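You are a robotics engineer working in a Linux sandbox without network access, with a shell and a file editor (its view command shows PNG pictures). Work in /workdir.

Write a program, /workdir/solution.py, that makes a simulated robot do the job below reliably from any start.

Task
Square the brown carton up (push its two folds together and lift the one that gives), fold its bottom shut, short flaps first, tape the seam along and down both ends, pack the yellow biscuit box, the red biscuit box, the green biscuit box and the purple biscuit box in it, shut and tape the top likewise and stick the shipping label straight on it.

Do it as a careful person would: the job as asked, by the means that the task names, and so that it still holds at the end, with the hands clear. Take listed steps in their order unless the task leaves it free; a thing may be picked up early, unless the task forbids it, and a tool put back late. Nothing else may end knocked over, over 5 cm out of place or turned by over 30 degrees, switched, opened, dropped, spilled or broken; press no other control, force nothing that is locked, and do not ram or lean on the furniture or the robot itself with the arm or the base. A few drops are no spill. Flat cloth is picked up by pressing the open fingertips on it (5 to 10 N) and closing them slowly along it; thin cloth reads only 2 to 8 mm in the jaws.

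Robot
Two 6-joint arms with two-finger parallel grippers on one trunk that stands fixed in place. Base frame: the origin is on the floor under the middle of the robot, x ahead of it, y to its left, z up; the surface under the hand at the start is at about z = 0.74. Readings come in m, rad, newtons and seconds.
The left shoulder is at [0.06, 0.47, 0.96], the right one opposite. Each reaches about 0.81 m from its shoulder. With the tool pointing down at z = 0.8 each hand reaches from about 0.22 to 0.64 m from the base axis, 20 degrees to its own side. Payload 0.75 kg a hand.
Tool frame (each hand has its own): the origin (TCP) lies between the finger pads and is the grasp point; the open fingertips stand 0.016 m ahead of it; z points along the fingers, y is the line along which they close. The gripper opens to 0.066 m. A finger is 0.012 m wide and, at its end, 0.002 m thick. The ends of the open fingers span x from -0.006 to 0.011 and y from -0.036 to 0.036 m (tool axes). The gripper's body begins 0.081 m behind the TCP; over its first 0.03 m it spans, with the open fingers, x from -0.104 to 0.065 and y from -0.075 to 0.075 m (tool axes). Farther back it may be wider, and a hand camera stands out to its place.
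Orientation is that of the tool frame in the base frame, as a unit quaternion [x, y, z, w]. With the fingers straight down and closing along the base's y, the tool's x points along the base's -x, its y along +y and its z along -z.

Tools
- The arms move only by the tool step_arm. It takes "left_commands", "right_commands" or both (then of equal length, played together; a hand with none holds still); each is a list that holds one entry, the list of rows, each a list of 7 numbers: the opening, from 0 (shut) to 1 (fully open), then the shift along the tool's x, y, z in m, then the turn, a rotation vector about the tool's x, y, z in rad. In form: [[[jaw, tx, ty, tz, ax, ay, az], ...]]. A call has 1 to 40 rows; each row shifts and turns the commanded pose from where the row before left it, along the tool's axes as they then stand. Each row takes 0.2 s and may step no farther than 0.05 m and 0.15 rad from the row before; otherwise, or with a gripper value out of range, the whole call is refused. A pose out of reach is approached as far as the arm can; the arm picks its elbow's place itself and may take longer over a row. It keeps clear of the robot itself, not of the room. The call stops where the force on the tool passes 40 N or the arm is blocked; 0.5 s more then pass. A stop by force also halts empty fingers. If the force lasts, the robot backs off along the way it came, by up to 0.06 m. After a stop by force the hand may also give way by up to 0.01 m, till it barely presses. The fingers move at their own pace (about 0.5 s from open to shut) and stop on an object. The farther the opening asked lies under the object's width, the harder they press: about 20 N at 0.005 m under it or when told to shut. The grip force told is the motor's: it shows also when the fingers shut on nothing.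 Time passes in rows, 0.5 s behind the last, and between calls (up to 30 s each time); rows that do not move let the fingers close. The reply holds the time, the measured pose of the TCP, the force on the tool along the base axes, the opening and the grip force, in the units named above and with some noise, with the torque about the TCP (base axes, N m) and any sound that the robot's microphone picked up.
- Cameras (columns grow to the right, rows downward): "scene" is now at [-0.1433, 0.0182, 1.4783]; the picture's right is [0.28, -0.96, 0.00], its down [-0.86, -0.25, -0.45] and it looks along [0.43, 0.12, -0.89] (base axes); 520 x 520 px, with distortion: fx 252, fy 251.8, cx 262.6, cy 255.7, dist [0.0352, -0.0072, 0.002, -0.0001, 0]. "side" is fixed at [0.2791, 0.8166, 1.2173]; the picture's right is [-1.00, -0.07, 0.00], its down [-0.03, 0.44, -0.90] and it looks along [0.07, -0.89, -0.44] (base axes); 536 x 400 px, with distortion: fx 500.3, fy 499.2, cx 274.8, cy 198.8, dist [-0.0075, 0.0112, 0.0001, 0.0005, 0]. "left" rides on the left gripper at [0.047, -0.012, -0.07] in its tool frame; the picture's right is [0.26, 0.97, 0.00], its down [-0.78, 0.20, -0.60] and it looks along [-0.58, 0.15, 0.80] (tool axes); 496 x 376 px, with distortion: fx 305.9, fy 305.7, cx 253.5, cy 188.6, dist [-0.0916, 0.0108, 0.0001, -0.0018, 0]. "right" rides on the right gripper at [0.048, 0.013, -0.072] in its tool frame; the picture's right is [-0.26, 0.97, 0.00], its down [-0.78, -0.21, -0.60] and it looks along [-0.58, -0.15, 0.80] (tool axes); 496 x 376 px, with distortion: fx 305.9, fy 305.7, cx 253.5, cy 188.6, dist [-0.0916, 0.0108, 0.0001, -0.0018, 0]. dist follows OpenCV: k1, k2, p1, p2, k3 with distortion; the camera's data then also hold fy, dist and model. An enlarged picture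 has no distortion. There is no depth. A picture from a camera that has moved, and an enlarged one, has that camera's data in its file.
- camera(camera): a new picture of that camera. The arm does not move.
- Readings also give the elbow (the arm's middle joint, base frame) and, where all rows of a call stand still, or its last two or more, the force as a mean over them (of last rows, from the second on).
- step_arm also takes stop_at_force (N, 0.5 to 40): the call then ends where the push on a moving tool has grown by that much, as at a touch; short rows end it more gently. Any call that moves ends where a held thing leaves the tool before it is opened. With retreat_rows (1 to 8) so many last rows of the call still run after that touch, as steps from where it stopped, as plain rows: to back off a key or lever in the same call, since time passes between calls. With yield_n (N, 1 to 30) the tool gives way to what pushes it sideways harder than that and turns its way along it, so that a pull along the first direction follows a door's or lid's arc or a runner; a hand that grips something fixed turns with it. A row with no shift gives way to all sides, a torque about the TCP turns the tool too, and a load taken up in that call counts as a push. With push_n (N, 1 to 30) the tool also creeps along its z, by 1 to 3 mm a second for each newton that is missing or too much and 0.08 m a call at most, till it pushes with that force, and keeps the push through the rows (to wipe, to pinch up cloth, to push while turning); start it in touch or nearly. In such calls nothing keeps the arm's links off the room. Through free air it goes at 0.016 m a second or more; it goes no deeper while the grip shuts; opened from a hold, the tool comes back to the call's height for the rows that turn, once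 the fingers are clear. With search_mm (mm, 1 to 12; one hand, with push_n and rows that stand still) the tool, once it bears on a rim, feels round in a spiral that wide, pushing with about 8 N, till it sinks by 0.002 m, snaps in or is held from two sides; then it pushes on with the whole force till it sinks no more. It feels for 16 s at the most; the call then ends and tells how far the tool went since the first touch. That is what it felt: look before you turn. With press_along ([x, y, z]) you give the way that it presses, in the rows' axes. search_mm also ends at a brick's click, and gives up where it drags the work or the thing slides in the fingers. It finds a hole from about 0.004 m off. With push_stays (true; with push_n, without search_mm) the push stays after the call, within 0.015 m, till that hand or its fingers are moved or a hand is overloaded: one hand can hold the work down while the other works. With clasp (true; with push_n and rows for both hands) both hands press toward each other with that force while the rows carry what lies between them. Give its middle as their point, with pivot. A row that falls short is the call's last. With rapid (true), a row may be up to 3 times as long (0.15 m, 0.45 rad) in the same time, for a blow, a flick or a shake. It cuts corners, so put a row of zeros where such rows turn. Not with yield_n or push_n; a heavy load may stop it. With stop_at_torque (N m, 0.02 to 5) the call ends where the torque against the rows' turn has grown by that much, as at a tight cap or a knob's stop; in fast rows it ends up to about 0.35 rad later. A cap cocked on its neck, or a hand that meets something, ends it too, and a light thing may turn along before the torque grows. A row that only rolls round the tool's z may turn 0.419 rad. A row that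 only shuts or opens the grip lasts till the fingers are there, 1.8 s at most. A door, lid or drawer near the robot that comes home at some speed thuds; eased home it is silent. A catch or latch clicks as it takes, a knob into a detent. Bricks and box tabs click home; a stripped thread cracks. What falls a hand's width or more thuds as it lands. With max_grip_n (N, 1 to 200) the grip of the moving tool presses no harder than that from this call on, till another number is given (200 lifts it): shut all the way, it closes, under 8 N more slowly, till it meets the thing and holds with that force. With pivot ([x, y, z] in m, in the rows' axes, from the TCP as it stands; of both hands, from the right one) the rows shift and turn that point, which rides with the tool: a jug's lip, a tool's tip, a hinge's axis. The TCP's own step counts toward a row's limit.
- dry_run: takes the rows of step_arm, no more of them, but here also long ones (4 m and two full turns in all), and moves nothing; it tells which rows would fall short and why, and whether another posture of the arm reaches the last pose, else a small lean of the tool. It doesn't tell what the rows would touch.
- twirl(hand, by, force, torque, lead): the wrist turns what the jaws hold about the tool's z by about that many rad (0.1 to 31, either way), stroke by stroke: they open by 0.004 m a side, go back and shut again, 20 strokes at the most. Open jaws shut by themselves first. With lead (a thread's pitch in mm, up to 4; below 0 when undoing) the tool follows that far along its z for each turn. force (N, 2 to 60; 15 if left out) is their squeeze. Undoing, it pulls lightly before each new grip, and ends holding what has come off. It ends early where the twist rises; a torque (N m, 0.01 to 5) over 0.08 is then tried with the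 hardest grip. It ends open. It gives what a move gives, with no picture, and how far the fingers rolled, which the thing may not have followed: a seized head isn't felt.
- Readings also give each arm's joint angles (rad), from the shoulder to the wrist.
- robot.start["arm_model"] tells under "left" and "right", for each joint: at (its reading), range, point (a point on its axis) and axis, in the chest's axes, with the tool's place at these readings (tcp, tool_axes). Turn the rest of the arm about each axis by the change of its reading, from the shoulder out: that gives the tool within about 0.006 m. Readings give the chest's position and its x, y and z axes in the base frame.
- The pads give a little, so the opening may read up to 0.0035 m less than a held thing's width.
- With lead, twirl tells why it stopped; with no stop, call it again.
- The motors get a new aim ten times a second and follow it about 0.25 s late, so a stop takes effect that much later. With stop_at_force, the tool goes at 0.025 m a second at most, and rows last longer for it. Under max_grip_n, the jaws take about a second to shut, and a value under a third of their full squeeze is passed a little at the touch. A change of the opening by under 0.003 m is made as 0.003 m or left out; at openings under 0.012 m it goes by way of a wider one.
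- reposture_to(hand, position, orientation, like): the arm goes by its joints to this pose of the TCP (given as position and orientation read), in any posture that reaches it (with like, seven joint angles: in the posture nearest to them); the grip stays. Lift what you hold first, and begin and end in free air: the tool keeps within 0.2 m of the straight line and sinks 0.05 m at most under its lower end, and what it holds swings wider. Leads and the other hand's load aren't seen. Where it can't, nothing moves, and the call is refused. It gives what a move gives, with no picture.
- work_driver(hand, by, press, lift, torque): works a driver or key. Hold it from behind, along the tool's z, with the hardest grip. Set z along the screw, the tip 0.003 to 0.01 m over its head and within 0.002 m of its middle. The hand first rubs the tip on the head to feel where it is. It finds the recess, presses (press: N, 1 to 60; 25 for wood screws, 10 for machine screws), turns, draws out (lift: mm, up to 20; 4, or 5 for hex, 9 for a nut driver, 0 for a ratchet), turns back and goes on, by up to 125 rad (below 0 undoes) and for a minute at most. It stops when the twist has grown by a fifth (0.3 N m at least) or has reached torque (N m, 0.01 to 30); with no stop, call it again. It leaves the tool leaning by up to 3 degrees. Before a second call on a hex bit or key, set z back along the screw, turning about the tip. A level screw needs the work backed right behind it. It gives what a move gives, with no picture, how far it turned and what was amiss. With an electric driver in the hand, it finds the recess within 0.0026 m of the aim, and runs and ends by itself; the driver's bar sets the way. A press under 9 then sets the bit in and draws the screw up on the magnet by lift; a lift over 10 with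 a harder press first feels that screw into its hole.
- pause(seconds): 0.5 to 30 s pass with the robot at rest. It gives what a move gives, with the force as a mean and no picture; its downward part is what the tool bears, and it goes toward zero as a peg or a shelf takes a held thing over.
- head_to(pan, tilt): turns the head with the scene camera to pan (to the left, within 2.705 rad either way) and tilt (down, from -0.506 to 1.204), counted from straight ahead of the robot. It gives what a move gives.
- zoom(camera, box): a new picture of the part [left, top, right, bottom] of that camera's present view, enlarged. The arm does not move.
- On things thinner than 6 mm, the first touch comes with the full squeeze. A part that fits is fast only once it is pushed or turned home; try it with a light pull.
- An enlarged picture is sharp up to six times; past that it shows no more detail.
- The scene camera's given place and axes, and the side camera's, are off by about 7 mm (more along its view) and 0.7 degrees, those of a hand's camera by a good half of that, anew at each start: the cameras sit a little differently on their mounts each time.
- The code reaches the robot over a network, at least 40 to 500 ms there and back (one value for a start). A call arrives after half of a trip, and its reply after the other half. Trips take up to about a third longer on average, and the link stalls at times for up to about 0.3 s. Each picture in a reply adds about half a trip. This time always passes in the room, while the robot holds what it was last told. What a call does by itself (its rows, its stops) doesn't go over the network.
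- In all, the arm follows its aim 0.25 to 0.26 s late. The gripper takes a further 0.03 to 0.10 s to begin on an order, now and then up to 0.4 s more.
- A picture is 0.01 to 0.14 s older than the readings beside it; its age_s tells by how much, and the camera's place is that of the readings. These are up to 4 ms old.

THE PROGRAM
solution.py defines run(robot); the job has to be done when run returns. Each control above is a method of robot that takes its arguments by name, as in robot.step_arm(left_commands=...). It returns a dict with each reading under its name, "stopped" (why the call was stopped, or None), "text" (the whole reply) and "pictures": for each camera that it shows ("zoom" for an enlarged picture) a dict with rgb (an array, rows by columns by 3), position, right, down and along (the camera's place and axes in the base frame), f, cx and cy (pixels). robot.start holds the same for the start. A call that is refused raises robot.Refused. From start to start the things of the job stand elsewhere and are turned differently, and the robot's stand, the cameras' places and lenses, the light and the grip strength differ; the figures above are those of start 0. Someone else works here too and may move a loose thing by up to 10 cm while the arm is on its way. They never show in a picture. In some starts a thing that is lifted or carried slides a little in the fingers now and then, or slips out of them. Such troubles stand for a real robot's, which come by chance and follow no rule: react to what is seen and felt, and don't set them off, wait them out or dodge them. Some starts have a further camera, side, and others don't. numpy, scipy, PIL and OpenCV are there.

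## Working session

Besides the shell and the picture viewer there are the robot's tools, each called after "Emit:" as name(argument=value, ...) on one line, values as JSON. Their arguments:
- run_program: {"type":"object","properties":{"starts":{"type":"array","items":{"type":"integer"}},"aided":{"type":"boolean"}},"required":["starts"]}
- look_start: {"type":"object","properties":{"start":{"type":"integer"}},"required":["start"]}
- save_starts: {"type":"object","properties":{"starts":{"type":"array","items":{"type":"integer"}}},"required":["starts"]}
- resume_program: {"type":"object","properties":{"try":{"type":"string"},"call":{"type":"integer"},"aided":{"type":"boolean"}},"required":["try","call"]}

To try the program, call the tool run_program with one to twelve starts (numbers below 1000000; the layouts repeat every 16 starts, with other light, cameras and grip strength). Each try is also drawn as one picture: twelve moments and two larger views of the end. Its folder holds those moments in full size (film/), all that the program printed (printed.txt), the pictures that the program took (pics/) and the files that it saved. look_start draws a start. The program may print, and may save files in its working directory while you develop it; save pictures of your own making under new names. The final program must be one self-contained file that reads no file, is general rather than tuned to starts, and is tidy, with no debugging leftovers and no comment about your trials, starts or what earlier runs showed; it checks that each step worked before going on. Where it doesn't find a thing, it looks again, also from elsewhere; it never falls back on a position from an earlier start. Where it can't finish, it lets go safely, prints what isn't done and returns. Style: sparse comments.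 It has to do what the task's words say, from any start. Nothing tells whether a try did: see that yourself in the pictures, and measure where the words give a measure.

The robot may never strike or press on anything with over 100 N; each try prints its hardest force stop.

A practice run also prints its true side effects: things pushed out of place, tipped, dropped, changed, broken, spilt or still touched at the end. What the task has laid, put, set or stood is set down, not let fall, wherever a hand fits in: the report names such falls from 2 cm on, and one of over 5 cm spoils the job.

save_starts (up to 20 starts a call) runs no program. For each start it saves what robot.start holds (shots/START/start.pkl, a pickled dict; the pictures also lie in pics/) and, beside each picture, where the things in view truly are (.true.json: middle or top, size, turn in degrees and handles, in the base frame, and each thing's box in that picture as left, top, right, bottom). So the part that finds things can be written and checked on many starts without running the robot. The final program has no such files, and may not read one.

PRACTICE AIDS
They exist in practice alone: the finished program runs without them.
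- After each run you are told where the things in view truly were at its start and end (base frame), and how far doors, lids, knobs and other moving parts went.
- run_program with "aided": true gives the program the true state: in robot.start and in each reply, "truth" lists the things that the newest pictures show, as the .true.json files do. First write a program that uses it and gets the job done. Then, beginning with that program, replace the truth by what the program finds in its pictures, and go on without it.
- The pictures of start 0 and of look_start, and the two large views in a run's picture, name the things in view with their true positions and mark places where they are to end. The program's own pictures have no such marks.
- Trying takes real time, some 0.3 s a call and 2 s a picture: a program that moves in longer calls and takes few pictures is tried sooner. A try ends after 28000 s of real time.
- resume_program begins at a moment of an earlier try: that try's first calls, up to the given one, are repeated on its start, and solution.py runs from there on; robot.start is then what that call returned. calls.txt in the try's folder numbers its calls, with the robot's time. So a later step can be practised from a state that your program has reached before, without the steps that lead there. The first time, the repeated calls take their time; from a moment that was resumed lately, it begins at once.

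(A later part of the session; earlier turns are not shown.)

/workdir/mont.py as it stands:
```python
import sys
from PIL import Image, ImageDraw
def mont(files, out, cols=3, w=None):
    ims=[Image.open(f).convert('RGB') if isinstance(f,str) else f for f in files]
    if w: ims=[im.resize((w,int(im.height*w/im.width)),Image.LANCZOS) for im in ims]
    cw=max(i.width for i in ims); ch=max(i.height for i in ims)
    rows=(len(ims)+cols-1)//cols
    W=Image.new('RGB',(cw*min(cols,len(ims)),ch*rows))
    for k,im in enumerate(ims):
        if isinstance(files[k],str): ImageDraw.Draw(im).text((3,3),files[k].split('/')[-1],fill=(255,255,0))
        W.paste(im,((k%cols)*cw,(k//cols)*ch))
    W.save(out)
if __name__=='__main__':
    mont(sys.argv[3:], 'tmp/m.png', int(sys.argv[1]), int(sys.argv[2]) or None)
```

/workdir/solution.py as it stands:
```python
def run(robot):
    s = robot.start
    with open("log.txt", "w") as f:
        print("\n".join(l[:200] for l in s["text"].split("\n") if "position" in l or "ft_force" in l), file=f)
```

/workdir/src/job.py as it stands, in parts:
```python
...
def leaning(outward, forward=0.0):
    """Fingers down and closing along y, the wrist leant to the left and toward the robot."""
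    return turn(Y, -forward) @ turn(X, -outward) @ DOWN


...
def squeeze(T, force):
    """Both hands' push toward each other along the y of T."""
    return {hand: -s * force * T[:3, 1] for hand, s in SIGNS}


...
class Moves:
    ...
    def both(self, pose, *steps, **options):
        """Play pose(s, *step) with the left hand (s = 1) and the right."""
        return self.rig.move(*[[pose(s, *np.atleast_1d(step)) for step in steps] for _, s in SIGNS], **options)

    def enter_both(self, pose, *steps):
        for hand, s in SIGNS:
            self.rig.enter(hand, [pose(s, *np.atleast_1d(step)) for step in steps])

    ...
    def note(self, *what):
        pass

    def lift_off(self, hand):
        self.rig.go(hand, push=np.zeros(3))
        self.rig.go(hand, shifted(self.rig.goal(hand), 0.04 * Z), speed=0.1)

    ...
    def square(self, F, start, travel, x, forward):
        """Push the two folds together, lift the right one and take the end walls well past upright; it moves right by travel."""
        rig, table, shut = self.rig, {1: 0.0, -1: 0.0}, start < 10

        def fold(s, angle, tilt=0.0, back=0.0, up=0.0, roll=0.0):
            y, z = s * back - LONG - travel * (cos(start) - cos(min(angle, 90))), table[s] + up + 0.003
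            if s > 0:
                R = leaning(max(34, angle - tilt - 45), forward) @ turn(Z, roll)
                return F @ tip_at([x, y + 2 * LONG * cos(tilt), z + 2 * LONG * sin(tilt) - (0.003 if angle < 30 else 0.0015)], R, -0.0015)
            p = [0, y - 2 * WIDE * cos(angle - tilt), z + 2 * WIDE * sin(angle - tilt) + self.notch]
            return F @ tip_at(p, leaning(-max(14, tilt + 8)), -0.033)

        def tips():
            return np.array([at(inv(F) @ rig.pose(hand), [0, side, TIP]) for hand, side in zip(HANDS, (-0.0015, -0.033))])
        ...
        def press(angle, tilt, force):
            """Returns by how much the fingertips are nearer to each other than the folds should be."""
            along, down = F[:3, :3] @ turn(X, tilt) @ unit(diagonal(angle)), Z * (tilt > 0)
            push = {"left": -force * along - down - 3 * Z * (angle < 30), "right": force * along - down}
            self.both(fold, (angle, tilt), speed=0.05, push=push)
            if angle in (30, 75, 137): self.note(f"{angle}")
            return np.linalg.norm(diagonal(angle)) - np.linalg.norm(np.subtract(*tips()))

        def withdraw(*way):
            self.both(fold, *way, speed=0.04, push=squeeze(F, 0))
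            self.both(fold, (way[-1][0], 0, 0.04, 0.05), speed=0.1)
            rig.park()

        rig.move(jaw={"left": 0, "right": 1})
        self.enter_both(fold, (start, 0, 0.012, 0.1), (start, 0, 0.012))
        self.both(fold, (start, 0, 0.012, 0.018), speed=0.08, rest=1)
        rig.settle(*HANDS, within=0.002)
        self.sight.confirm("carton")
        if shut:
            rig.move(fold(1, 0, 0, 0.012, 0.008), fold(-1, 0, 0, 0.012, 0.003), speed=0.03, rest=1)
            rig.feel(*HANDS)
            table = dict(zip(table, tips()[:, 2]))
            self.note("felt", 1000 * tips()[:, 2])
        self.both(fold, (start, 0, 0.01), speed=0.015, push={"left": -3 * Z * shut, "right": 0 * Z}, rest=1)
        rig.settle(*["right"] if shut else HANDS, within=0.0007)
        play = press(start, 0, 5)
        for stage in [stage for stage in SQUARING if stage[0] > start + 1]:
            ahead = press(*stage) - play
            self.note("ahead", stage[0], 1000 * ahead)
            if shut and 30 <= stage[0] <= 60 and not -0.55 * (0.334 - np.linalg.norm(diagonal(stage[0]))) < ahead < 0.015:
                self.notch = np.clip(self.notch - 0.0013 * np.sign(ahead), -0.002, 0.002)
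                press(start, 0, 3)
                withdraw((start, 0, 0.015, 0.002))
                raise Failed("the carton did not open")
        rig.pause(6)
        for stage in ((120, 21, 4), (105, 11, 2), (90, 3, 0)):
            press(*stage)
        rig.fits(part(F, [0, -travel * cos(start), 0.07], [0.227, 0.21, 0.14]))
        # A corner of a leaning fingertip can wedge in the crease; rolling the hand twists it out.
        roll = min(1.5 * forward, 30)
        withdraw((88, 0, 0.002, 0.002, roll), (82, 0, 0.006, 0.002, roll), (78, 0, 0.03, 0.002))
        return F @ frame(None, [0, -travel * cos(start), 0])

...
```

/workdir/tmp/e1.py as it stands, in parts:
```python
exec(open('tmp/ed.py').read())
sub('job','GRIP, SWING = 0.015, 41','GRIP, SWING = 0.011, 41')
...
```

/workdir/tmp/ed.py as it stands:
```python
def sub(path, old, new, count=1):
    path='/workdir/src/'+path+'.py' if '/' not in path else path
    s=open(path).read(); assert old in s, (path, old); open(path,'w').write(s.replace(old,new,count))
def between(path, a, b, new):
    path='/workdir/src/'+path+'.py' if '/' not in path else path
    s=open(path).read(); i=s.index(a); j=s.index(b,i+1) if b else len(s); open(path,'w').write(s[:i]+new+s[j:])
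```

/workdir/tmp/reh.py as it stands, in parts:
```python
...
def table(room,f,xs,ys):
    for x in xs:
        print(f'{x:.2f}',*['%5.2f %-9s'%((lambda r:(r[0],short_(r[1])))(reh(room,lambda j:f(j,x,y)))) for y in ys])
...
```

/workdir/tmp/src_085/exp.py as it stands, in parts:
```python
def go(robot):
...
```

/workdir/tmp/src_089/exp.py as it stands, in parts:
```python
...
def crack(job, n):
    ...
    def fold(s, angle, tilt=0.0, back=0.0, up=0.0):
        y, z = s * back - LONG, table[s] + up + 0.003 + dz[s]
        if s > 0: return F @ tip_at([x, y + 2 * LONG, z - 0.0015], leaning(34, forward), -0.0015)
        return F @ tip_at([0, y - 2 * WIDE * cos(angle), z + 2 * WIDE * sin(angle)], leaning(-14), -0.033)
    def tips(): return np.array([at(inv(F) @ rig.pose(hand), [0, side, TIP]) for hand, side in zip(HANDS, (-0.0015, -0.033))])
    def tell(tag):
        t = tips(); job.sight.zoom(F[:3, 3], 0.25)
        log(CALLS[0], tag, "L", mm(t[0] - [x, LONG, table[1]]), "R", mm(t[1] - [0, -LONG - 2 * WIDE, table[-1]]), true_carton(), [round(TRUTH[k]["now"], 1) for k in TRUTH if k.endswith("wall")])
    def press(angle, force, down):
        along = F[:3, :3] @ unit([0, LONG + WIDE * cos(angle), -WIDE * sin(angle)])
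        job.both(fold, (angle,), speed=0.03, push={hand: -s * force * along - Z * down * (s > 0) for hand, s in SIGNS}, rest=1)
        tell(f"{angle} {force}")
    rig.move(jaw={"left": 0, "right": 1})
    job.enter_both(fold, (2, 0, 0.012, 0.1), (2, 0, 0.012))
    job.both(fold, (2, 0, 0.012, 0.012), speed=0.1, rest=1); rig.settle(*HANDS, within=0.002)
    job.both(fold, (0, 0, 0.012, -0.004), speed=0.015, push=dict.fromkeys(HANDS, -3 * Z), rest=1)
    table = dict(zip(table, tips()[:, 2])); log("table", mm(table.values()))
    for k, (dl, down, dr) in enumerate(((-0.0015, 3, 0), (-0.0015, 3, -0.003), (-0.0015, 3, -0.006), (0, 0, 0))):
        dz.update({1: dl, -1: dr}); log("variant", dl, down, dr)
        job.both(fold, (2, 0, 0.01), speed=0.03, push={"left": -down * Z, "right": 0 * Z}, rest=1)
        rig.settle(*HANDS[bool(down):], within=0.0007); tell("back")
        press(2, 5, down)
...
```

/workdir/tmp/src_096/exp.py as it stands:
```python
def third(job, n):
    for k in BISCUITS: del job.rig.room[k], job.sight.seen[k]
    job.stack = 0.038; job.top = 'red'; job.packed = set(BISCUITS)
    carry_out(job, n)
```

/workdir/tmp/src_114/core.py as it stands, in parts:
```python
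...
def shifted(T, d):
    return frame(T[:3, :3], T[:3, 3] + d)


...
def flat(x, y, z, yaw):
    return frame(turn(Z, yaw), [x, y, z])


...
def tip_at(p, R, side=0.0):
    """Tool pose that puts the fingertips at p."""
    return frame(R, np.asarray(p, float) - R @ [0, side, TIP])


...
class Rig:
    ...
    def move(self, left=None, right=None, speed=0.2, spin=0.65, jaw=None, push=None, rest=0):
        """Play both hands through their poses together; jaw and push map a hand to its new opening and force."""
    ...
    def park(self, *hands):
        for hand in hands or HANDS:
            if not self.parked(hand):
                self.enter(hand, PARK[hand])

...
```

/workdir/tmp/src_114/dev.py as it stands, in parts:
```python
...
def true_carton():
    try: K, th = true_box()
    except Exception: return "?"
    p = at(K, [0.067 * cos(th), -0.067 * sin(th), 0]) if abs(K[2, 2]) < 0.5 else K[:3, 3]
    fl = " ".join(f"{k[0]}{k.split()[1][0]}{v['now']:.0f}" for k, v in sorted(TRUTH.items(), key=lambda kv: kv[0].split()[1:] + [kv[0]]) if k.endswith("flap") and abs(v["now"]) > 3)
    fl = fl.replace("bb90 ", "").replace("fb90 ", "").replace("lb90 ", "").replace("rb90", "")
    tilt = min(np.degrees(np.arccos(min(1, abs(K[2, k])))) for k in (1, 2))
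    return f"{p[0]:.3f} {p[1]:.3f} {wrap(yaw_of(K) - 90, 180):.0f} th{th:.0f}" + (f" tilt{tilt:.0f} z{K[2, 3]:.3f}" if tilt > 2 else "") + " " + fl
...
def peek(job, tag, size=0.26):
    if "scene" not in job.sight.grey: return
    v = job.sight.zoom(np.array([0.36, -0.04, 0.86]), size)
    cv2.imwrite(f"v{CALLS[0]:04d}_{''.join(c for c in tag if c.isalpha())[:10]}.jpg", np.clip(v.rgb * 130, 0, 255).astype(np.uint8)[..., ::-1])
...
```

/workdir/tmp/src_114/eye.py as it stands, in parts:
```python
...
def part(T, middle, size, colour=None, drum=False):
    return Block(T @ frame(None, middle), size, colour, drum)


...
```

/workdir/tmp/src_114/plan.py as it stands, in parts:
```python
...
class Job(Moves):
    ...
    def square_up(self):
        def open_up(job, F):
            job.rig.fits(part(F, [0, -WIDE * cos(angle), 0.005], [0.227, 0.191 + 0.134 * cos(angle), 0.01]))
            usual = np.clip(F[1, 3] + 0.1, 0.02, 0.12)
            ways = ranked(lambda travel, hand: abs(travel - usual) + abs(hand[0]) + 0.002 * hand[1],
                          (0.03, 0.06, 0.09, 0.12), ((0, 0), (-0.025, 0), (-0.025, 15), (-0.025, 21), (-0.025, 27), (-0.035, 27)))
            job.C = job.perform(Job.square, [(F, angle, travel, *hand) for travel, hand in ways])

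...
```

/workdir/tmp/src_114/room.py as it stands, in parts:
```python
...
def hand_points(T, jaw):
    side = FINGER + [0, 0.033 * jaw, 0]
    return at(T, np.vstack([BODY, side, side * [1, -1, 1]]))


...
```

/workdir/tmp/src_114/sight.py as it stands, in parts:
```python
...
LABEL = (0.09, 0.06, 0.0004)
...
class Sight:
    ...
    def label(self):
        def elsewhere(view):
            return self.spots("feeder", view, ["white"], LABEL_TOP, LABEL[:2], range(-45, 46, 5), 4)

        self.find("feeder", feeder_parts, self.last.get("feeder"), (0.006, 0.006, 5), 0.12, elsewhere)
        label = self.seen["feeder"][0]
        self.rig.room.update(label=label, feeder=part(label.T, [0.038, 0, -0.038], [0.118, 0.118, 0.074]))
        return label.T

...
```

```bash
cd /workdir && cat tmp/ed.py B && python3 - <<'E'
exec(open('tmp/ed.py').read())
sub('job','''push = {"left": -force * along - down - 3 * Z * (angle < 30), "right": force * along - down}''','''push = {"left": -force * along - down - 6 * Z * (angle < 30), "right": force * along - down}''')
sub('job','''        def withdraw(*way):
            self.both(fold, *way, speed=0.04, push=squeeze(F, 0))
            self.both(fold, (way[-1][0], 0, 0.04, 0.05), speed=0.1)
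            rig.park()
''','''        def withdraw(*way):
            self.both(fold, *way, speed=0.04, push=squeeze(F, 0))
            self.both(fold, (way[-1][0], 0, 0.04, 0.05), speed=0.1)
            rig.park()

        def give_up():
            """The left fingertip may be wedged in its fold, so the right one holds the carton down while it draws out."""
            press(start, 0, 3)
            rig.move(push=squeeze(F, 0))
            way = (0.012, 0), (0.012, 0.025), (-0.03, 0.025), (-0.03, 0.004)
            rig.go("right", [fold(-1, start, 0, *step) for step in way], speed=0.06)
            rig.go("right", push=-12 * Z, rest=1)
            rig.go("left", [fold(1, start, 0, back, 0, roll) for back in (0.002, 0.025)], speed=0.03, rest=1)
            self.lift_off("right")
            withdraw((start, 0, 0.025, 0.04))
''')
sub('job','''                press(start, 0, 3)
                withdraw((start, 0, 0.015, 0.002))
''','''                give_up()
''')
sub('job','''        # A corner of a leaning fingertip can wedge in the crease; rolling the hand twists it out.
        roll = min(1.5 * forward, 30)
''','')
sub('job','''        rig, table, shut = self.rig, {1: 0.0, -1: 0.0}, start < 10
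''','''        rig, table, shut = self.rig, {1: 0.0, -1: 0.0}, start < 10
        # A corner of a leaning fingertip can wedge in the crease; rolling the hand twists it out.
        roll = min(1.5 * forward, 30)
''')
sub('plan','''(-0.025, 27), (-0.035, 27)))''','''(-0.025, 27), (-0.035, 27), (-0.03, 30)))''')
sub('sight','''self.rig.room.update(label=label, feeder=part(label.T, [0.038, 0, -0.038], [0.118, 0.118, 0.074]))''',
'''self.rig.room["label"] = part(label.T, -0.012 * Z, [*LABEL[:2], 0.024])
        self.rig.room["feeder"] = part(label.T, [0.038, 0, -0.038], [0.118, 0.118, 0.074])''')
E
grep -n 'room\["label"\]\|room\[.label.\]' src/*.py tmp/off.py tmp/lays.py; grep -n "label" tmp/lays.py; cat src/exp.py | head -31; grep -n "class Foresight" -A48 src/sight.py
```

```text
def sub(path, old, new, count=1):
    path='/workdir/src/'+path+'.py' if '/' not in path else path
    s=open(path).read(); assert old in s, (path, old); open(path,'w').write(s.replace(old,new,count))
def between(path, a, b, new):
    path='/workdir/src/'+path+'.py' if '/' not in path else path
    s=open(path).read(); i=s.index(a); j=s.index(b,i+1) if b else len(s); open(path,'w').write(s[:i]+new+s[j:])
#!/bin/bash
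# ./B 'dict(...)' : build the practice program with these options; src/exp.py is appended if EXP=1
cd /workdir; cat src/core.py src/room.py src/eye.py src/sight.py src/job.py src/plan.py src/dev.py $([ -n "$EXP" ] && echo src/exp.py) > solution.py
echo "OPTIONS = dict($1)" >> solution.py; python3 -m pyflakes solution.py 2>/dev/null | grep -v "imported but\|redefinition"; python3 -c "import ast;ast.parse(open('solution.py').read())"
src/sight.py:319:        self.rig.room["label"] = part(label.T, -0.012 * Z, [*LABEL[:2], 0.024])
tmp/off.py:20:    class S: seen={'gun':[],**{n:[rig.room[n]] for n in BISCUITS}}; last={'gun':[*at(L['gun'],ROLL)[:2],yaw_of(L['gun'])],'feeder':place_of(rig.room['label'].T),**{n:np.array([*place_of(rig.room[n].T),0]) for n in BISCUITS}}
13:    f=T.get('label feeder'); f=(*f['centre'][:2],f['yaw']+90) if f else FEED[s]
21:    r.update(zip(('label','feeder'),feeder_parts(*place_of(lab)))); r.update(zip(GUN_PIECES,gun_blocks(L['gun'])))
def where(job, n):
    peek(job, "now", 0.15); log(true_carton(), *[mm(job.rig.tip(h)) for h in HANDS])
    r = job.rig.robot.camera(camera="left"); cv2.imwrite("left.jpg", r["pictures"]["left"]["rgb"][..., ::-1])
def mishap(job, n):
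    job.rig.arms["left"].jaw = 0.65
    job.look(None, SHUT)
    job.recover(); peek(job, "recovered"); log(true_carton())
    carry_out(job, n)

def pinch_test(job, n):
    rig = job.rig
    def show(tag):
        r = rig.reply
        log(tag, CALLS[0], "tip", rig.tip("left"), "F", r["left_ft_force"], "o", r["left_opening"], r["left_grip_force"], r["stopped"])
        log("   ", TRUTH.get("shipping label"))
        for cam in ("left",):
            cv2.imwrite(f"v{CALLS[0]:04d}_{tag}{cam}.jpg", rig.robot.camera(camera=cam)["pictures"][cam]["rgb"][..., ::-1])
        v = job.sight.zoom(np.array([0.325, 0.19, 0.815]), 0.07)
        cv2.imwrite(f"v{CALLS[0]:04d}_{tag}.jpg", np.clip(v.rgb * 130, 0, 255).astype(np.uint8)[..., ::-1])
    show("a")
    log(rig.pose("left"))
    for jaw in (0.3, 0.15, 0):
        rig.step(left_commands=[[[jaw, 0, 0, 0, 0, 0, 0]] * 3])
        show("j%d" % (100 * jaw))

def label_mishap(job, n):
    job.label_yaw = -60
    job.rig.arms["left"].jaw = 0; job.rig.arms["right"].jaw = job.rig.opening("right") / 0.066
    job.sight.last["feeder"] = np.array([0.345, 0.192, 8.2]); job.rig.room.pop("label", None)
    job.recover(); peek(job, "recovered"); log(true_carton(), job.rig.opening("left"))
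    carry_out(job, n)
420:class Foresight(Sight):
421-    """Sees what is expected."""
422-
423-    def __init__(self, rig, sight):
424-        self.rig, self.seen, self.last = rig, dict(sight.seen), copy.deepcopy(sight.last)
425-
426-    def find(self, name, model, guess, *how, **options):
427-        self.seen[name] = model(*guess)
428-        return np.array(guess)
429-
430-    def held_gun(self, grip, swings=(0,)):
431-        return gun_grip(SWING)
432-
433-    def between_fingers(self, hand, box):
434-        return box
435-
436-    def whiteness(self, T, length, width):
437-        return 0.0
438-
439-    def has_become(self, parts):
440-        return False
441-
442-    def untaped(self, C):
443-        return []
444-
445-    def confirm(self, name, within=0):
446-        pass
```

```bash
cd /workdir && cat >> src/exp.py <<'E'

def abort_test(job, n):
    job.rig.arms["left"].jaw = 0
    job.rig.arms["left"].push, job.rig.arms["right"].push = -12.0 * Y, 12.0 * Y
    job.square(flat(0.334, -0.0303, TABLE, -2.2), 3.2, 0.06, 0, 0)
E
EXP=1 ./B 'watch=True, tries=2, cp="116_start73/cp1.pkl", call=144, main=abort_test' && python3 - <<'E'
s=open('solution.py').read()
old='''        rig.move(jaw={"left": 0, "right": 1})
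        self.enter_both(fold'''
assert old in s
s=s.replace(old,'''        table = {1: 0.0024, -1: 0.0013}; give_up(); return
'''+old)
s=s.replace('''            self.lift_off("right")
            withdraw((start''','''            self.note("pinned"); peek(self, "pinned"); log(true_carton())
            self.lift_off("right")
            withdraw((start''')
open('solution.py','w').write(s)
E
```

```text
(no output)
```

Emit:
resume_program(try="114_start73", call=144, aided=true)

```text
start 73: the program ran to its end; ended at 248 s after 14 calls; force stops 0; side effects: none; picture: runs/120_start73/film.png
truly, at the start (base frame, m): brown carton middle [0.333, -0.03, 0.742], turned -92.0 degrees; yellow biscuit box middle [0.448, 0.117, 0.756], turned -18.0 degrees; brown carton inside top [0.294, -0.028, 0.811], turned -92.0 degrees; red biscuit box middle [0.585, 0.002, 0.756], turned 97.0 degrees; green biscuit box middle [0.578, -0.109, 0.756], turned 19.0 degrees; purple biscuit box middle [0.591, -0.203, 0.756], turned -3.0 degrees; shipping label middle [0.541, 0.221, 0.815], turned -87.0 degrees; brown carton left wall middle [0.334, 0.003, 0.748], turned to 2.0 degrees (shut 90.0, open 0.0); brown carton left bottom flap middle [0.258, 0.006, 0.748], turned to 0.0 degrees (shut 90.0, open 0.0); brown carton left top flap middle [0.411, 0.0, 0.748], turned to 0.0 degrees (shut 90.0, open 0.0); chocolate tart middle [0.333, 0.337, 0.759], turned -90.0 degrees; brown carton front bottom flap middle [0.253, -0.027, 0.742], turned to 0.0 degrees (shut 90.0, open 0.0); cashew cookie middle [0.391, 0.337, 0.759], turned 4.0 degrees; brown carton front top flap middle [0.413, -0.033, 0.742], turned to 0.0 degrees (shut 90.0, open 0.0); cashew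 cookie middle [0.449, 0.337, 0.759], turned 51.0 degrees; label feeder middle [0.579, 0.223, 0.777], turned -87.0 degrees
truly, at the end (base frame, m): brown carton middle [0.326, -0.021, 0.742], turned -93.0 degrees; yellow biscuit box middle [0.448, 0.117, 0.756], turned -18.0 degrees; brown carton inside top [0.287, -0.018, 0.811], turned -93.0 degrees; red biscuit box middle [0.585, 0.002, 0.756], turned 97.0 degrees; green biscuit box middle [0.578, -0.109, 0.756], turned 19.0 degrees; purple biscuit box middle [0.591, -0.203, 0.756], turned -3.0 degrees; shipping label middle [0.541, 0.221, 0.815], turned -87.0 degrees; cashew cookie middle [0.333, 0.453, 0.759], turned -90.0 degrees; black thumb nut middle [0.3, 0.563, 0.749], turned -90.0 degrees; baked pineapple tart middle [0.333, 0.395, 0.759], turned 4.0 degrees; tiffin handle middle [0.37, 0.595, 0.769], turned -90.0 degrees; baked pineapple tart middle [0.391, 0.453, 0.759], turned 51.0 degrees; chocolate tart middle [0.391, 0.395, 0.759], turned -43.0 degrees; chocolate tart middle [0.333, 0.337, 0.759], turned -90.0 degrees; chocolate tart middle [0.449, 0.453, 0.759], turned 4.0 degrees; cashew cookie middle [0.391, 0.337, 0.759], turned 4.0 degrees
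truly, parts that move: brown carton left wall turns from 90 (shut) to 0 (open) degrees: 2 at the start, 2 to 26.8 on the way, 7.9 at the end; brown carton left bottom flap turns from 90 (shut) to 0 (open) degrees: 0 at the start, 0 to 0 on the way, 0 at the end; brown carton left top flap turns from 90 (shut) to 0 (open) degrees: 0 at the start, 0 to 0.1 on the way, 0.1 at the end; brown carton front bottom flap turns from 90 (shut) to 0 (open) degrees: 0 at the start, 0 to 0.5 on the way, 0.5 at the end; brown carton front top flap turns from 90 (shut) to 0 (open) degrees: 0 at the start, 0 to 0.3 on the way, 0.3 at the end; brown carton right wall turns from 90 (shut) to 0 (open) degrees: 6.4 at the start, 2.9 to 26.8 on the way, 7.9 at the end; brown carton back wall turns from 90 (shut) to 0 (open) degrees: 173.6 at the start, 153.2 to 177.1 on the way, 172.1 at the end; brown carton right bottom flap turns from 90 (shut) to 0 (open) degrees: -0 at the start, -0 to 0.7 on the way, 0.7 at the end
```

```bash
cd /workdir && cat runs/120_start73/log.txt | cut -c1-200; sed -i "s|r.update(zip(('label','feeder'),feeder_parts(\*place_of(lab))));|LT=flat(*place_of(lab)[:2],LABEL_TOP,place_of(lab)[2]); r.update(label=part(LT,-0.012*Z,[*LABEL[:2],0.024]),feeder=part(LT,[0.038,0,-0.038],[0.118,0.118,0.074]));|" tmp/lays.py; cat O; nproc; time ./O 0 1 2 3 4 5 6 7 8 9 10 11 12 13 14 15 2>&1 | cut -c1-330
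```

```text
  149 pinned: lag [1 5 -0] [6 10 6] o 0.0 66.0 0.335 -0.010 -3 th3 
0.335 -0.010 -3 th3 
## end 158 ? real=17
#!/bin/bash
# ./O [-v] layouts : offline rehearsal on two cores
export OMP_NUM_THREADS=1 OPENBLAS_NUM_THREADS=1; v=""; [ "$1" = "-v" ] && { v=-v; shift; }
rm -f tmp/o_*.txt; echo "$@" | tr ' ' '\n' | timeout 570 xargs -P2 -I{} sh -c "python3 tmp/off.py $v {} > tmp/o_{}.txt 2>&1"
for s in "$@"; do cat tmp/o_$s.txt | sed 's/ 1.00  / 1 /g' | grep -v '^$'; done
2
== 0 aside purple aside red square_up 0.68 L/feeder 49s | bottom_up 0.80 L/deck 0s | fold 1 1s | tape 1 1s | tip_over 0.60 R/roll 0s | top_up 0.92 L/deck 0s | open_wide 1 0s | pack 0.97 Lload/feeder green 0s | fold 0.60 R/roll 22s | tape 1 1s | stick_label 0.85 L/feeder 1s | 
== 1 aside green square_up 0.69 R/roll 20s | bottom_up 0.92 L/deck 0s | fold 1 1s | tape 1 1s | tip_over 0.89 L/label 0s | top_up 0.92 L/deck 0s | open_wide 1 0s | pack 0.36 R/roll purple 0s | fold 0.74 L/feeder 13s | tape 1 1s | stick_label 1 0s | 
== 2 aside red square_up 1 20s | bottom_up 0.92 L/deck 0s | fold 1 1s | tape 1 1s | tip_over 1 0s | top_up 0.92 L/deck 0s | open_wide 1 0s | pack 1 red 0s | fold 1 1s | tape 1 1s | stick_label 1 0s | 
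== 3 square_up 1 5s | bottom_up 0.92 R/deck 0s | fold 1 1s | tape 1 1s | tip_over 1 0s | top_up 0.92 L/deck 0s | open_wide 1 0s | pack 1 red 0s | fold 0.91 L/feeder 2s | tape 1 1s | stick_label 1 0s | 
== 4 square_up 1 7s | bottom_up 0.92 L/deck 0s | fold 1 1s | tape 1 1s | tip_over 1 0s | top_up 0.92 R/deck 0s | open_wide 1 0s | aside yellow aside red pack 0.74 L/label red 5s | fold 1 1s | tape 1 1s | stick_label 1 0s | 
== 5 square_up 0.65 L/table 13s | bottom_up 0.92 R/deck 0s | fold 1 1s | tape 1 1s | tip_over 0.87 carton/feeder 0s | top_up 0.92 R/deck 0s | open_wide 1 0s | pack 1 0s | fold 0.85 L/feeder 7s | tape 1 1s | stick_label 0.85 L/feeder 1s | 
== 6 square_up 0.68 L/deck 19s | bottom_up 0.80 L/deck 0s | fold 1 1s | tape 1 1s | tip_over 0.89 L/label 0s | top_up 0.66 L/deck 0s | open_wide 1 0s | pack 1 green 0s | fold 0.45 Ljoints 22s | tape 0.55 Rload/label 1s | stick_label 0.69 L/feeder 1s | 
== 7 square_up 1 7s | bottom_up 0.92 R/deck 0s | fold 1 1s | tape 1 1s | tip_over 1 0s | top_up 0.92 L/deck 0s | open_wide 1 0s | pack 1 yellow 0s | fold 1 1s | tape 1 1s | stick_label 1 0s | 
== 8 aside yellow square_up 1 17s | bottom_up 0.92 L/deck 0s | fold 1 1s | tape 1 1s | tip_over 1 0s | top_up 0.92 L/deck 0s | open_wide 1 0s | pack 0.55 L/feeder 0s | fold 1 1s | tape 1 1s | stick_label 1 0s | 
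== 9 square_up 1 3s | bottom_up 0.92 L/deck 0s | fold 1 1s | tape 1 1s | tip_over 1 0s | top_up 0.92 L/deck 0s | open_wide 1 0s | aside red pack 1 red 3s | fold 1 1s | tape 1 1s | stick_label 1 0s | 
== 10 square_up 1 12s | bottom_up 0.92 L/deck 0s | fold 1 1s | tape 1 1s | tip_over 0.91 R/gunle 0s | top_up 0.92 L/deck 0s | open_wide 1 0s | pack 0.48 L/feeder green 0s | fold 1 1s | tape 1 1s | stick_label 1 0s | 
== 11 aside purple aside yellow square_up 0.90 Rjoints 57s | bottom_up 0.92 L/deck 0s | fold 1 1s | tape 0.83 Rload/deck 1s | tip_over 1 0s | top_up 0.92 L/deck 0s | open_wide 1 0s | pack 0.55 R/feeder 0s | fold 1 4s | tape 0.83 Rload/deck 1s | stick_label 0.85 L/feeder 1s | 
== 12 square_up 1 4s | bottom_up 0.92 L/deck 0s | fold 1 1s | tape 1 1s | tip_over 1 0s | top_up 0.92 L/deck 0s | open_wide 1 0s | aside green pack 0.80 Ljoints green 2s | fold 0.97 R/roll 1s | tape 1 1s | stick_label 1 0s | 
== 13 aside yellow square_up 1 19s | bottom_up 0.92 L/deck 0s | fold 1 1s | tape 1 1s | tip_over 1 0s | top_up 0.92 L/deck 0s | open_wide 1 0s | pack 1 red yellow 0s | fold 1 1s | tape 1 1s | stick_label 1 0s | 
== 14 square_up 1 6s | bottom_up 0.92 L/deck 0s | fold 1 1s | tape 1 1s | tip_over 1 0s | top_up 0.92 R/deck 0s | open_wide 1 0s | aside green pack 0.86 Rjoints green purple 2s | fold 0.93 L/label 2s | tape 1 1s | stick_label 1 0s | 
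== 15 aside purple aside yellow square_up 1 32s | bottom_up 0.92 L/deck 0s | fold 1 1s | tape 1 1s | tip_over 1 0s | top_up 0.92 L/deck 0s | open_wide 1 0s | pack 1 green 0s | fold 0.76 L/feeder 14s | tape 1 1s | stick_label 1 0s | 
real	4m9.470s
user	7m32.991s
sys	0m1.004s
```

```bash
cd /workdir && ls runs/120_start73 runs/120_start73/film; tail -14 runs/120_start73/calls.txt | tr '\n' ';'; python3 - <<'E'
from PIL import Image
import glob
fs=sorted(glob.glob('runs/120_start73/film/*'))
print(Image.open(fs[0]).size)
E
```

```text
runs/120_start73:
calls.txt
film
film.png
log.txt
pics
printed.txt
solution.py
v0150_pinned.jpg
v0151_pinned.jpg
v0158_end.jpg

runs/120_start73/film:
00_225s.png
01_225s.png
02_225s.png
03_238s.png
04_238s.png
05_238s.png
06_238s.png
07_238s.png
08_238s.png
09_248s.png
10_248s.png
11_248s.png
145 228.7 s step_arm;146 229.7 s step_arm;147 232.3 s step_arm;148 234.0 s step_arm;149 235.8 s step_arm;150 235.9 s zoom;151 236.1 s zoom;152 237.7 s step_arm;153 238.7 s step_arm;154 240.7 s step_arm;155 241.5 s step_arm;156 245.3 s step_arm;157 248.2 s step_arm;158 248.3 s zoom;(640, 400)
```

```bash
cd /workdir && python3 mont.py 2 450 runs/120_start73/v0150_pinned.jpg runs/120_start73/film/03_238s.png
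```

```text
(no output)
```

View /workdir/tmp/m.png

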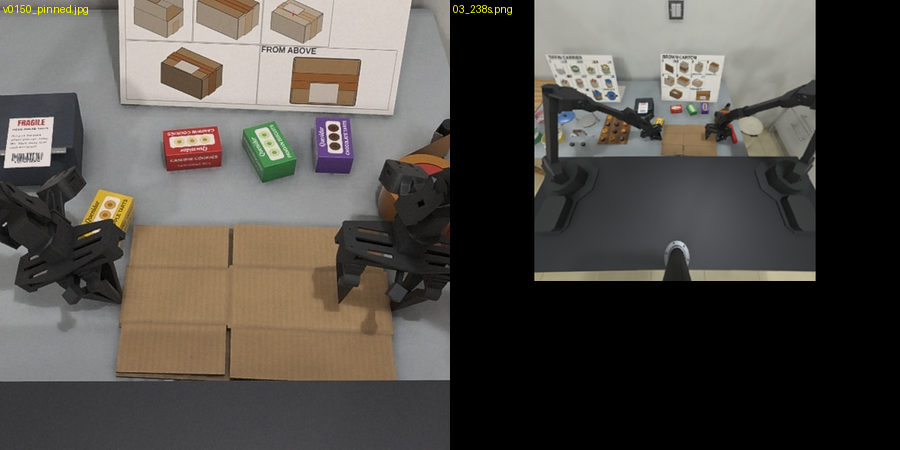

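```bash
cd /workdir && python3 - <<'E'
exec(open('tmp/ed.py').read())
between('job','        def give_up():','        rig.move(jaw={"left": 0, "right": 1})','''        def give_up():
            """The left fingertip may be wedged in its fold; it twists out while the right one holds the carton down."""
            press(start, 0, 3)
            rig.move(push=squeeze(F, 0))
            pin = F @ tip_at([0, -0.2, table[-1] + 0.008], leaning(-6), -0.033)
            rig.go("right", [fold(-1, start, 0, 0.012), fold(-1, start, 0, 0.012, 0.025), shifted(pin, 0.03 * Z), pin], speed=0.06)
            rig.go("right", push=-12 * Z, rest=1)
            others = [block for name, block in rig.room.items() if name != "carton"]
            twist = max(30, -30, 15, 0, key=lambda a: gap(hand_points(fold(1, start, 0, 0.02, 0, a), 0), others, False, 0.012))
            rig.go("left", [fold(1, start, 0, back, 0, twist) for back in (0.002, 0.02)], speed=0.03, rest=1)
            self.lift_off("right")
            withdraw((start, 0, 0.02, 0.04))

''')
E
cat > tmp/abt.sh <<'E'
EXP=1 ./B 'watch=True, tries=2, cp="116_start73/cp1.pkl", call=144, main=abort_test' && python3 - <<'P'
s=open('solution.py').read()
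old='''        rig.move(jaw={"left": 0, "right": 1})
        self.enter_both(fold'''
assert old in s
s=s.replace(old,'''        table = {1: 0.0024, -1: 0.0013}; give_up(); return
'''+old)
s=s.replace('''            self.lift_off("right")
            withdraw((start''','''            self.note("pinned"); log(twist)
            self.lift_off("right")
            withdraw((start''')
s=s.replace('''            others = [block for name, block in rig.room''','''            self.note("pin")
            others = [block for name, block in rig.room''')
s=s.replace('''(way[-1][0], 0, 0.04, 0.05), speed=0.1)
''','''(way[-1][0], 0, 0.04, 0.05), speed=0.1); self.note("up")
''')
open('solution.py','w').write(s)
P
E
bash tmp/abt.sh
```

```text
(no output)
```

Emit:
resume_program(try="114_start73", call=144, aided=true)

```text
start 73: the program ran to its end; ended at 250 s after 15 calls; force stops 0; side effects: none; picture: runs/121_start73/film.png
truly, at the start (base frame, m): brown carton middle [0.333, -0.03, 0.742], turned -92.0 degrees; yellow biscuit box middle [0.448, 0.117, 0.756], turned -18.0 degrees; brown carton inside top [0.294, -0.028, 0.811], turned -92.0 degrees; red biscuit box middle [0.585, 0.002, 0.756], turned 97.0 degrees; green biscuit box middle [0.578, -0.109, 0.756], turned 19.0 degrees; purple biscuit box middle [0.591, -0.203, 0.756], turned -3.0 degrees; shipping label middle [0.541, 0.221, 0.815], turned -87.0 degrees; brown carton left wall middle [0.334, 0.003, 0.748], turned to 2.0 degrees (shut 90.0, open 0.0); brown carton left bottom flap middle [0.258, 0.006, 0.748], turned to 0.0 degrees (shut 90.0, open 0.0); brown carton left top flap middle [0.411, 0.0, 0.748], turned to 0.0 degrees (shut 90.0, open 0.0); chocolate tart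 middle [0.333, 0.337, 0.759], turned -90.0 degrees; brown carton front bottom flap middle [0.253, -0.027, 0.742], turned to 0.0 degrees (shut 90.0, open 0.0); cashew cookie middle [0.391, 0.337, 0.759], turned 4.0 degrees; brown carton front top flap middle [0.413, -0.033, 0.742], turned to 0.0 degrees (shut 90.0, open 0.0); cashew cookie middle [0.449, 0.337, 0.759], turned 51.0 degrees; label feeder middle [0.579, 0.223, 0.777], turned -87.0 degrees
truly, at the end (base frame, m): brown carton middle [0.329, -0.025, 0.742], turned -88.0 degrees; yellow biscuit box middle [0.448, 0.117, 0.756], turned -18.0 degrees; brown carton inside top [0.289, -0.026, 0.811], turned -88.0 degrees; red biscuit box middle [0.585, 0.002, 0.756], turned 97.0 degrees; green biscuit box middle [0.578, -0.109, 0.756], turned 19.0 degrees; purple biscuit box middle [0.591, -0.203, 0.756], turned -3.0 degrees; shipping label middle [0.541, 0.221, 0.815], turned -87.0 degrees; cashew cookie middle [0.333, 0.453, 0.759], turned -90.0 degrees; black thumb nut middle [0.3, 0.563, 0.749], turned -90.0 degrees; baked pineapple tart middle [0.333, 0.395, 0.759], turned 4.0 degrees; tiffin handle middle [0.37, 0.595, 0.769], turned -90.0 degrees; baked pineapple tart middle [0.391, 0.453, 0.759], turned 51.0 degrees; chocolate tart middle [0.391, 0.395, 0.759], turned -43.0 degrees; chocolate tart middle [0.333, 0.337, 0.759], turned -90.0 degrees; chocolate tart middle [0.449, 0.453, 0.759], turned 4.0 degrees; cashew cookie middle [0.391, 0.337, 0.759], turned 4.0 degrees
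truly, parts that move: brown carton left wall turns from 90 (shut) to 0 (open) degrees: 2 at the start, 2 to 23.5 on the way, 8 at the end; brown carton left bottom flap turns from 90 (shut) to 0 (open) degrees: 0 at the start, 0 to 0 on the way, -0 at the end; brown carton left top flap turns from 90 (shut) to 0 (open) degrees: 0 at the start, 0 to 0.1 on the way, 0.1 at the end; brown carton front bottom flap turns from 90 (shut) to 0 (open) degrees: 0 at the start, 0 to 0.8 on the way, 0.8 at the end; brown carton front top flap turns from 90 (shut) to 0 (open) degrees: 0 at the start, 0 to 0.7 on the way, 0.7 at the end; brown carton right wall turns from 90 (shut) to 0 (open) degrees: 6.4 at the start, 2 to 23.5 on the way, 8 at the end; brown carton back wall turns from 90 (shut) to 0 (open) degrees: 173.6 at the start, 156.5 to 178 on the way, 172 at the end; brown carton right bottom flap turns from 90 (shut) to 0 (open) degrees: -0 at the start, -0 to 0.6 on the way, 0.6 at the end
```

```bash
cd /workdir && cat runs/121_start73/log.txt | cut -c1-200
```

```text
  148 pin: lag [-9 -6 -0] [-7 27 2] o 0.0 66.0 0.345 -0.024 -2 th2 
  150 pinned: lag [-6 4 -4] [0 17 3] o 0.0 66.0 0.342 -0.014 -3 th2 
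30
  155 up: lag [12 22 -8] [2 -23 -12] o 0.0 66.0 0.329 -0.025 2 th8 
## end 159 ? real=20
```

```bash
cd /workdir && python3 - <<'E'
s=open('tmp/abt.sh').read()
s=s.replace("table = {1: 0.0024, -1: 0.0013}; give_up(); return","table = {1: 0.0024, -1: 0.0013}; rig.step = lambda **k: None; press(13,0,19); press(20,0,13); press(30,0,12); del rig.step; give_up(); return")
s=s.replace("s=s.replace(old,","s=s.replace('if angle in (30, 75, 137)','if 0'); s=s.replace(old,")
open('tmp/abt.sh','w').write(s)
E
bash tmp/abt.sh
```

```text
(no output)
```

Emit:
resume_program(try="114_start73", call=144, aided=true)

```text
start 73: the program ran to its end; ended at 250 s after 15 calls; force stops 0; side effects: none; picture: runs/122_start73/film.png
truly, at the start (base frame, m): brown carton middle [0.333, -0.03, 0.742], turned -92.0 degrees; yellow biscuit box middle [0.448, 0.117, 0.756], turned -18.0 degrees; brown carton inside top [0.294, -0.028, 0.811], turned -92.0 degrees; red biscuit box middle [0.585, 0.002, 0.756], turned 97.0 degrees; green biscuit box middle [0.578, -0.109, 0.756], turned 19.0 degrees; purple biscuit box middle [0.591, -0.203, 0.756], turned -3.0 degrees; shipping label middle [0.541, 0.221, 0.815], turned -87.0 degrees; brown carton left wall middle [0.334, 0.003, 0.748], turned to 2.0 degrees (shut 90.0, open 0.0); brown carton left bottom flap middle [0.258, 0.006, 0.748], turned to 0.0 degrees (shut 90.0, open 0.0); brown carton left top flap middle [0.411, 0.0, 0.748], turned to 0.0 degrees (shut 90.0, open 0.0); chocolate tart middle [0.333, 0.337, 0.759], turned -90.0 degrees; brown carton front bottom flap middle [0.253, -0.027, 0.742], turned to 0.0 degrees (shut 90.0, open 0.0); cashew cookie middle [0.391, 0.337, 0.759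], turned 4.0 degrees; brown carton front top flap middle [0.413, -0.033, 0.742], turned to 0.0 degrees (shut 90.0, open 0.0); cashew cookie middle [0.449, 0.337, 0.759], turned 51.0 degrees; label feeder middle [0.579, 0.223, 0.777], turned -87.0 degrees
truly, at the end (base frame, m): brown carton middle [0.336, -0.03, 0.742], turned -93.0 degrees; yellow biscuit box middle [0.448, 0.117, 0.756], turned -18.0 degrees; brown carton inside top [0.296, -0.028, 0.811], turned -93.0 degrees; red biscuit box middle [0.585, 0.002, 0.756], turned 97.0 degrees; green biscuit box middle [0.578, -0.109, 0.756], turned 19.0 degrees; purple biscuit box middle [0.591, -0.203, 0.756], turned -3.0 degrees; shipping label middle [0.541, 0.221, 0.815], turned -87.0 degrees; cashew cookie middle [0.333, 0.453, 0.759], turned -90.0 degrees; black thumb nut middle [0.3, 0.563, 0.749], turned -90.0 degrees; tiffin handle middle [0.37, 0.595, 0.769], turned -90.0 degrees; baked pineapple tart middle [0.333, 0.395, 0.759], turned 4.0 degrees; baked pineapple tart middle [0.391, 0.453, 0.759], turned 51.0 degrees; chocolate tart middle [0.391, 0.395, 0.759], turned -43.0 degrees; chocolate tart middle [0.333, 0.337, 0.759], turned -90.0 degrees; chocolate tart middle [0.449, 0.453, 0.759], turned 4.0 degrees; cashew cookie middle [0.391, 0.337, 0.759], turned 4.0 degrees
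truly, parts that move: brown carton left wall turns from 90 (shut) to 0 (open) degrees: 2 at the start, 2 to 6.4 on the way, 2 at the end; brown carton left bottom flap turns from 90 (shut) to 0 (open) degrees: 0 at the start, 0 to 0 on the way, 0 at the end; brown carton left top flap turns from 90 (shut) to 0 (open) degrees: 0 at the start, 0 to 0 on the way, 0 at the end; brown carton front bottom flap turns from 90 (shut) to 0 (open) degrees: 0 at the start, 0 to 0.4 on the way, 0.4 at the end; brown carton front top flap turns from 90 (shut) to 0 (open) degrees: 0 at the start, 0 to 0.4 on the way, 0.4 at the end; brown carton right wall turns from 90 (shut) to 0 (open) degrees: 6.4 at the start, 2 to 6.4 on the way, 2 at the end; brown carton back wall turns from 90 (shut) to 0 (open) degrees: 173.6 at the start, 173.6 to 178 on the way, 178 at the end; brown carton right bottom flap turns from 90 (shut) to 0 (open) degrees: -0 at the start, -0 to 0.2 on the way, 0.2 at the end
```

```bash
cd /workdir && cat runs/122_start73/log.txt | cut -c1-200
```

```text
  148 pin: lag [-1 0 -7] [5 7 1] o 0.0 66.0 0.336 -0.031 -3 th2 tilt2 z0.747 
  150 pinned: lag [1 4 -3] [5 7 1] o 0.0 66.0 0.336 -0.030 -3 th2 tilt2 z0.747 
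30
  155 up: lag [-0 -0 -1] [2 3 2] o 0.0 66.0 0.336 -0.030 -3 th2 
## end 159 ? real=17
```

```bash
cd /workdir && python3 - <<'E'
from PIL import Image
print(Image.open('runs/114_start64/film.png').size)
E
ls runs/114_start64/film; ls runs/114_start64/pics | tail -8; grep -n "def untaped" -A26 src/sight.py; cat F
```

```text
(1280, 1000)
00_0s.png
01_46s.png
02_96s.png
03_158s.png
04_302s.png
05_470s.png
06_666s.png
07_867s.png
08_1068s.png
09_1319s.png
10_1661s.png
11_2041s.png
979_zoom.json
979_zoom.png
980_zoom.json
980_zoom.png
981_zoom.json
981_zoom.png
982_zoom.json
982_zoom.png
290:    def untaped(self, C):
291-        """Which of the seam and its two ends show bare card; tape is much less blue."""
292-        def bare(view, line):
293-            across = np.outer([-0.014, -0.007, 0.007, 0.014, -0.05, -0.04, 0.04, 0.05], X)
294-            rgb = view.sample(view.project(at(C, np.array(line)[:, None] + across)))
295-            blue = rgb[..., 2] / (rgb[..., 0] + 0.01)
296-            lane = np.median(blue[:, :4], 1) / np.percentile(blue[:, 4:], 30)
297-            self.note("tape", view, at(C, line), lane)
298-            return ((lane > 0.88) & (lane < 1.25)).any()
299-
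300-        gaps = ["seam"] * int(bare(self.zoom(C[:3, 3], 0.14), [[0, y, 0.003] for y in steps(-0.09, 0.09, 0.01)]))
301-        for hand, s in SIGNS:
302-            wall = [[0, s * (LONG + 0.003), z] for z in steps(-0.03, -0.01, 0.005)]
303-            gaps += [f"{hand} end" for view in self.glance(hand, at(C, wall[0]), unit(-s * C[:3, 1] - 0.6 * Z), 22) if bare(view, wall)]
304-        return gaps
305-
306-    def contents(self, C):
307-        """The boxes whose colour shows through the carton's opening."""
308-        view = self.zoom(C[:3, 3], 0.14)
309-        rgb = view.sample(view.project(at(C, [[[x, y, 0] for x in steps(-0.06, 0.06, 0.004)] for y in steps(-0.095, 0.095, 0.004)])))
310-        self.note("contents", [round(likeness(rgb, name).sum()) for name in BISCUITS])
311-        return {name for name in BISCUITS if likeness(rgb, name).sum() > 35}
312-
313-    def label(self):
314-        def elsewhere(view):
315-            return self.spots("feeder", view, ["white"], LABEL_TOP, LABEL[:2], range(-45, 46, 5), 4)
316-
--
442:    def untaped(self, C):
443-        return []
444-
445-    def confirm(self, name, within=0):
446-        pass
#!/usr/bin/env python3
# ./F : build the clean program
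import re, ast, subprocess
s = "".join(open(f"/workdir/src/{n}.py").read() for n in "core room eye sight job plan".split())
s = re.sub(r"    def note\(self, \*what\):\n        pass\n\n", "", s)
s = re.sub(r"^ *(if [^\n]*: )?(self|job)\.note\([^\n]*\n", "", s, flags=re.M)
s = s.replace('''    rig = Rig(robot)
    carry_out(Job(rig, Sight(rig)), 0)


def carry_out(job, first):
''', '''    rig = Rig(robot)
    job = Job(rig, Sight(rig))
''').replace("range(first, len(work))", "range(len(work))").replace("for attempt in range(", "for _ in range(")
assert ".note(" not in s and "carry_out" not in s
ast.parse(s); open("/workdir/solution.py", "w").write(s)
print(len(s.split("\n")), "lines", subprocess.run("python3 -m pyflakes /workdir/solution.py", shell=True, capture_output=True, text=True).stdout)
```

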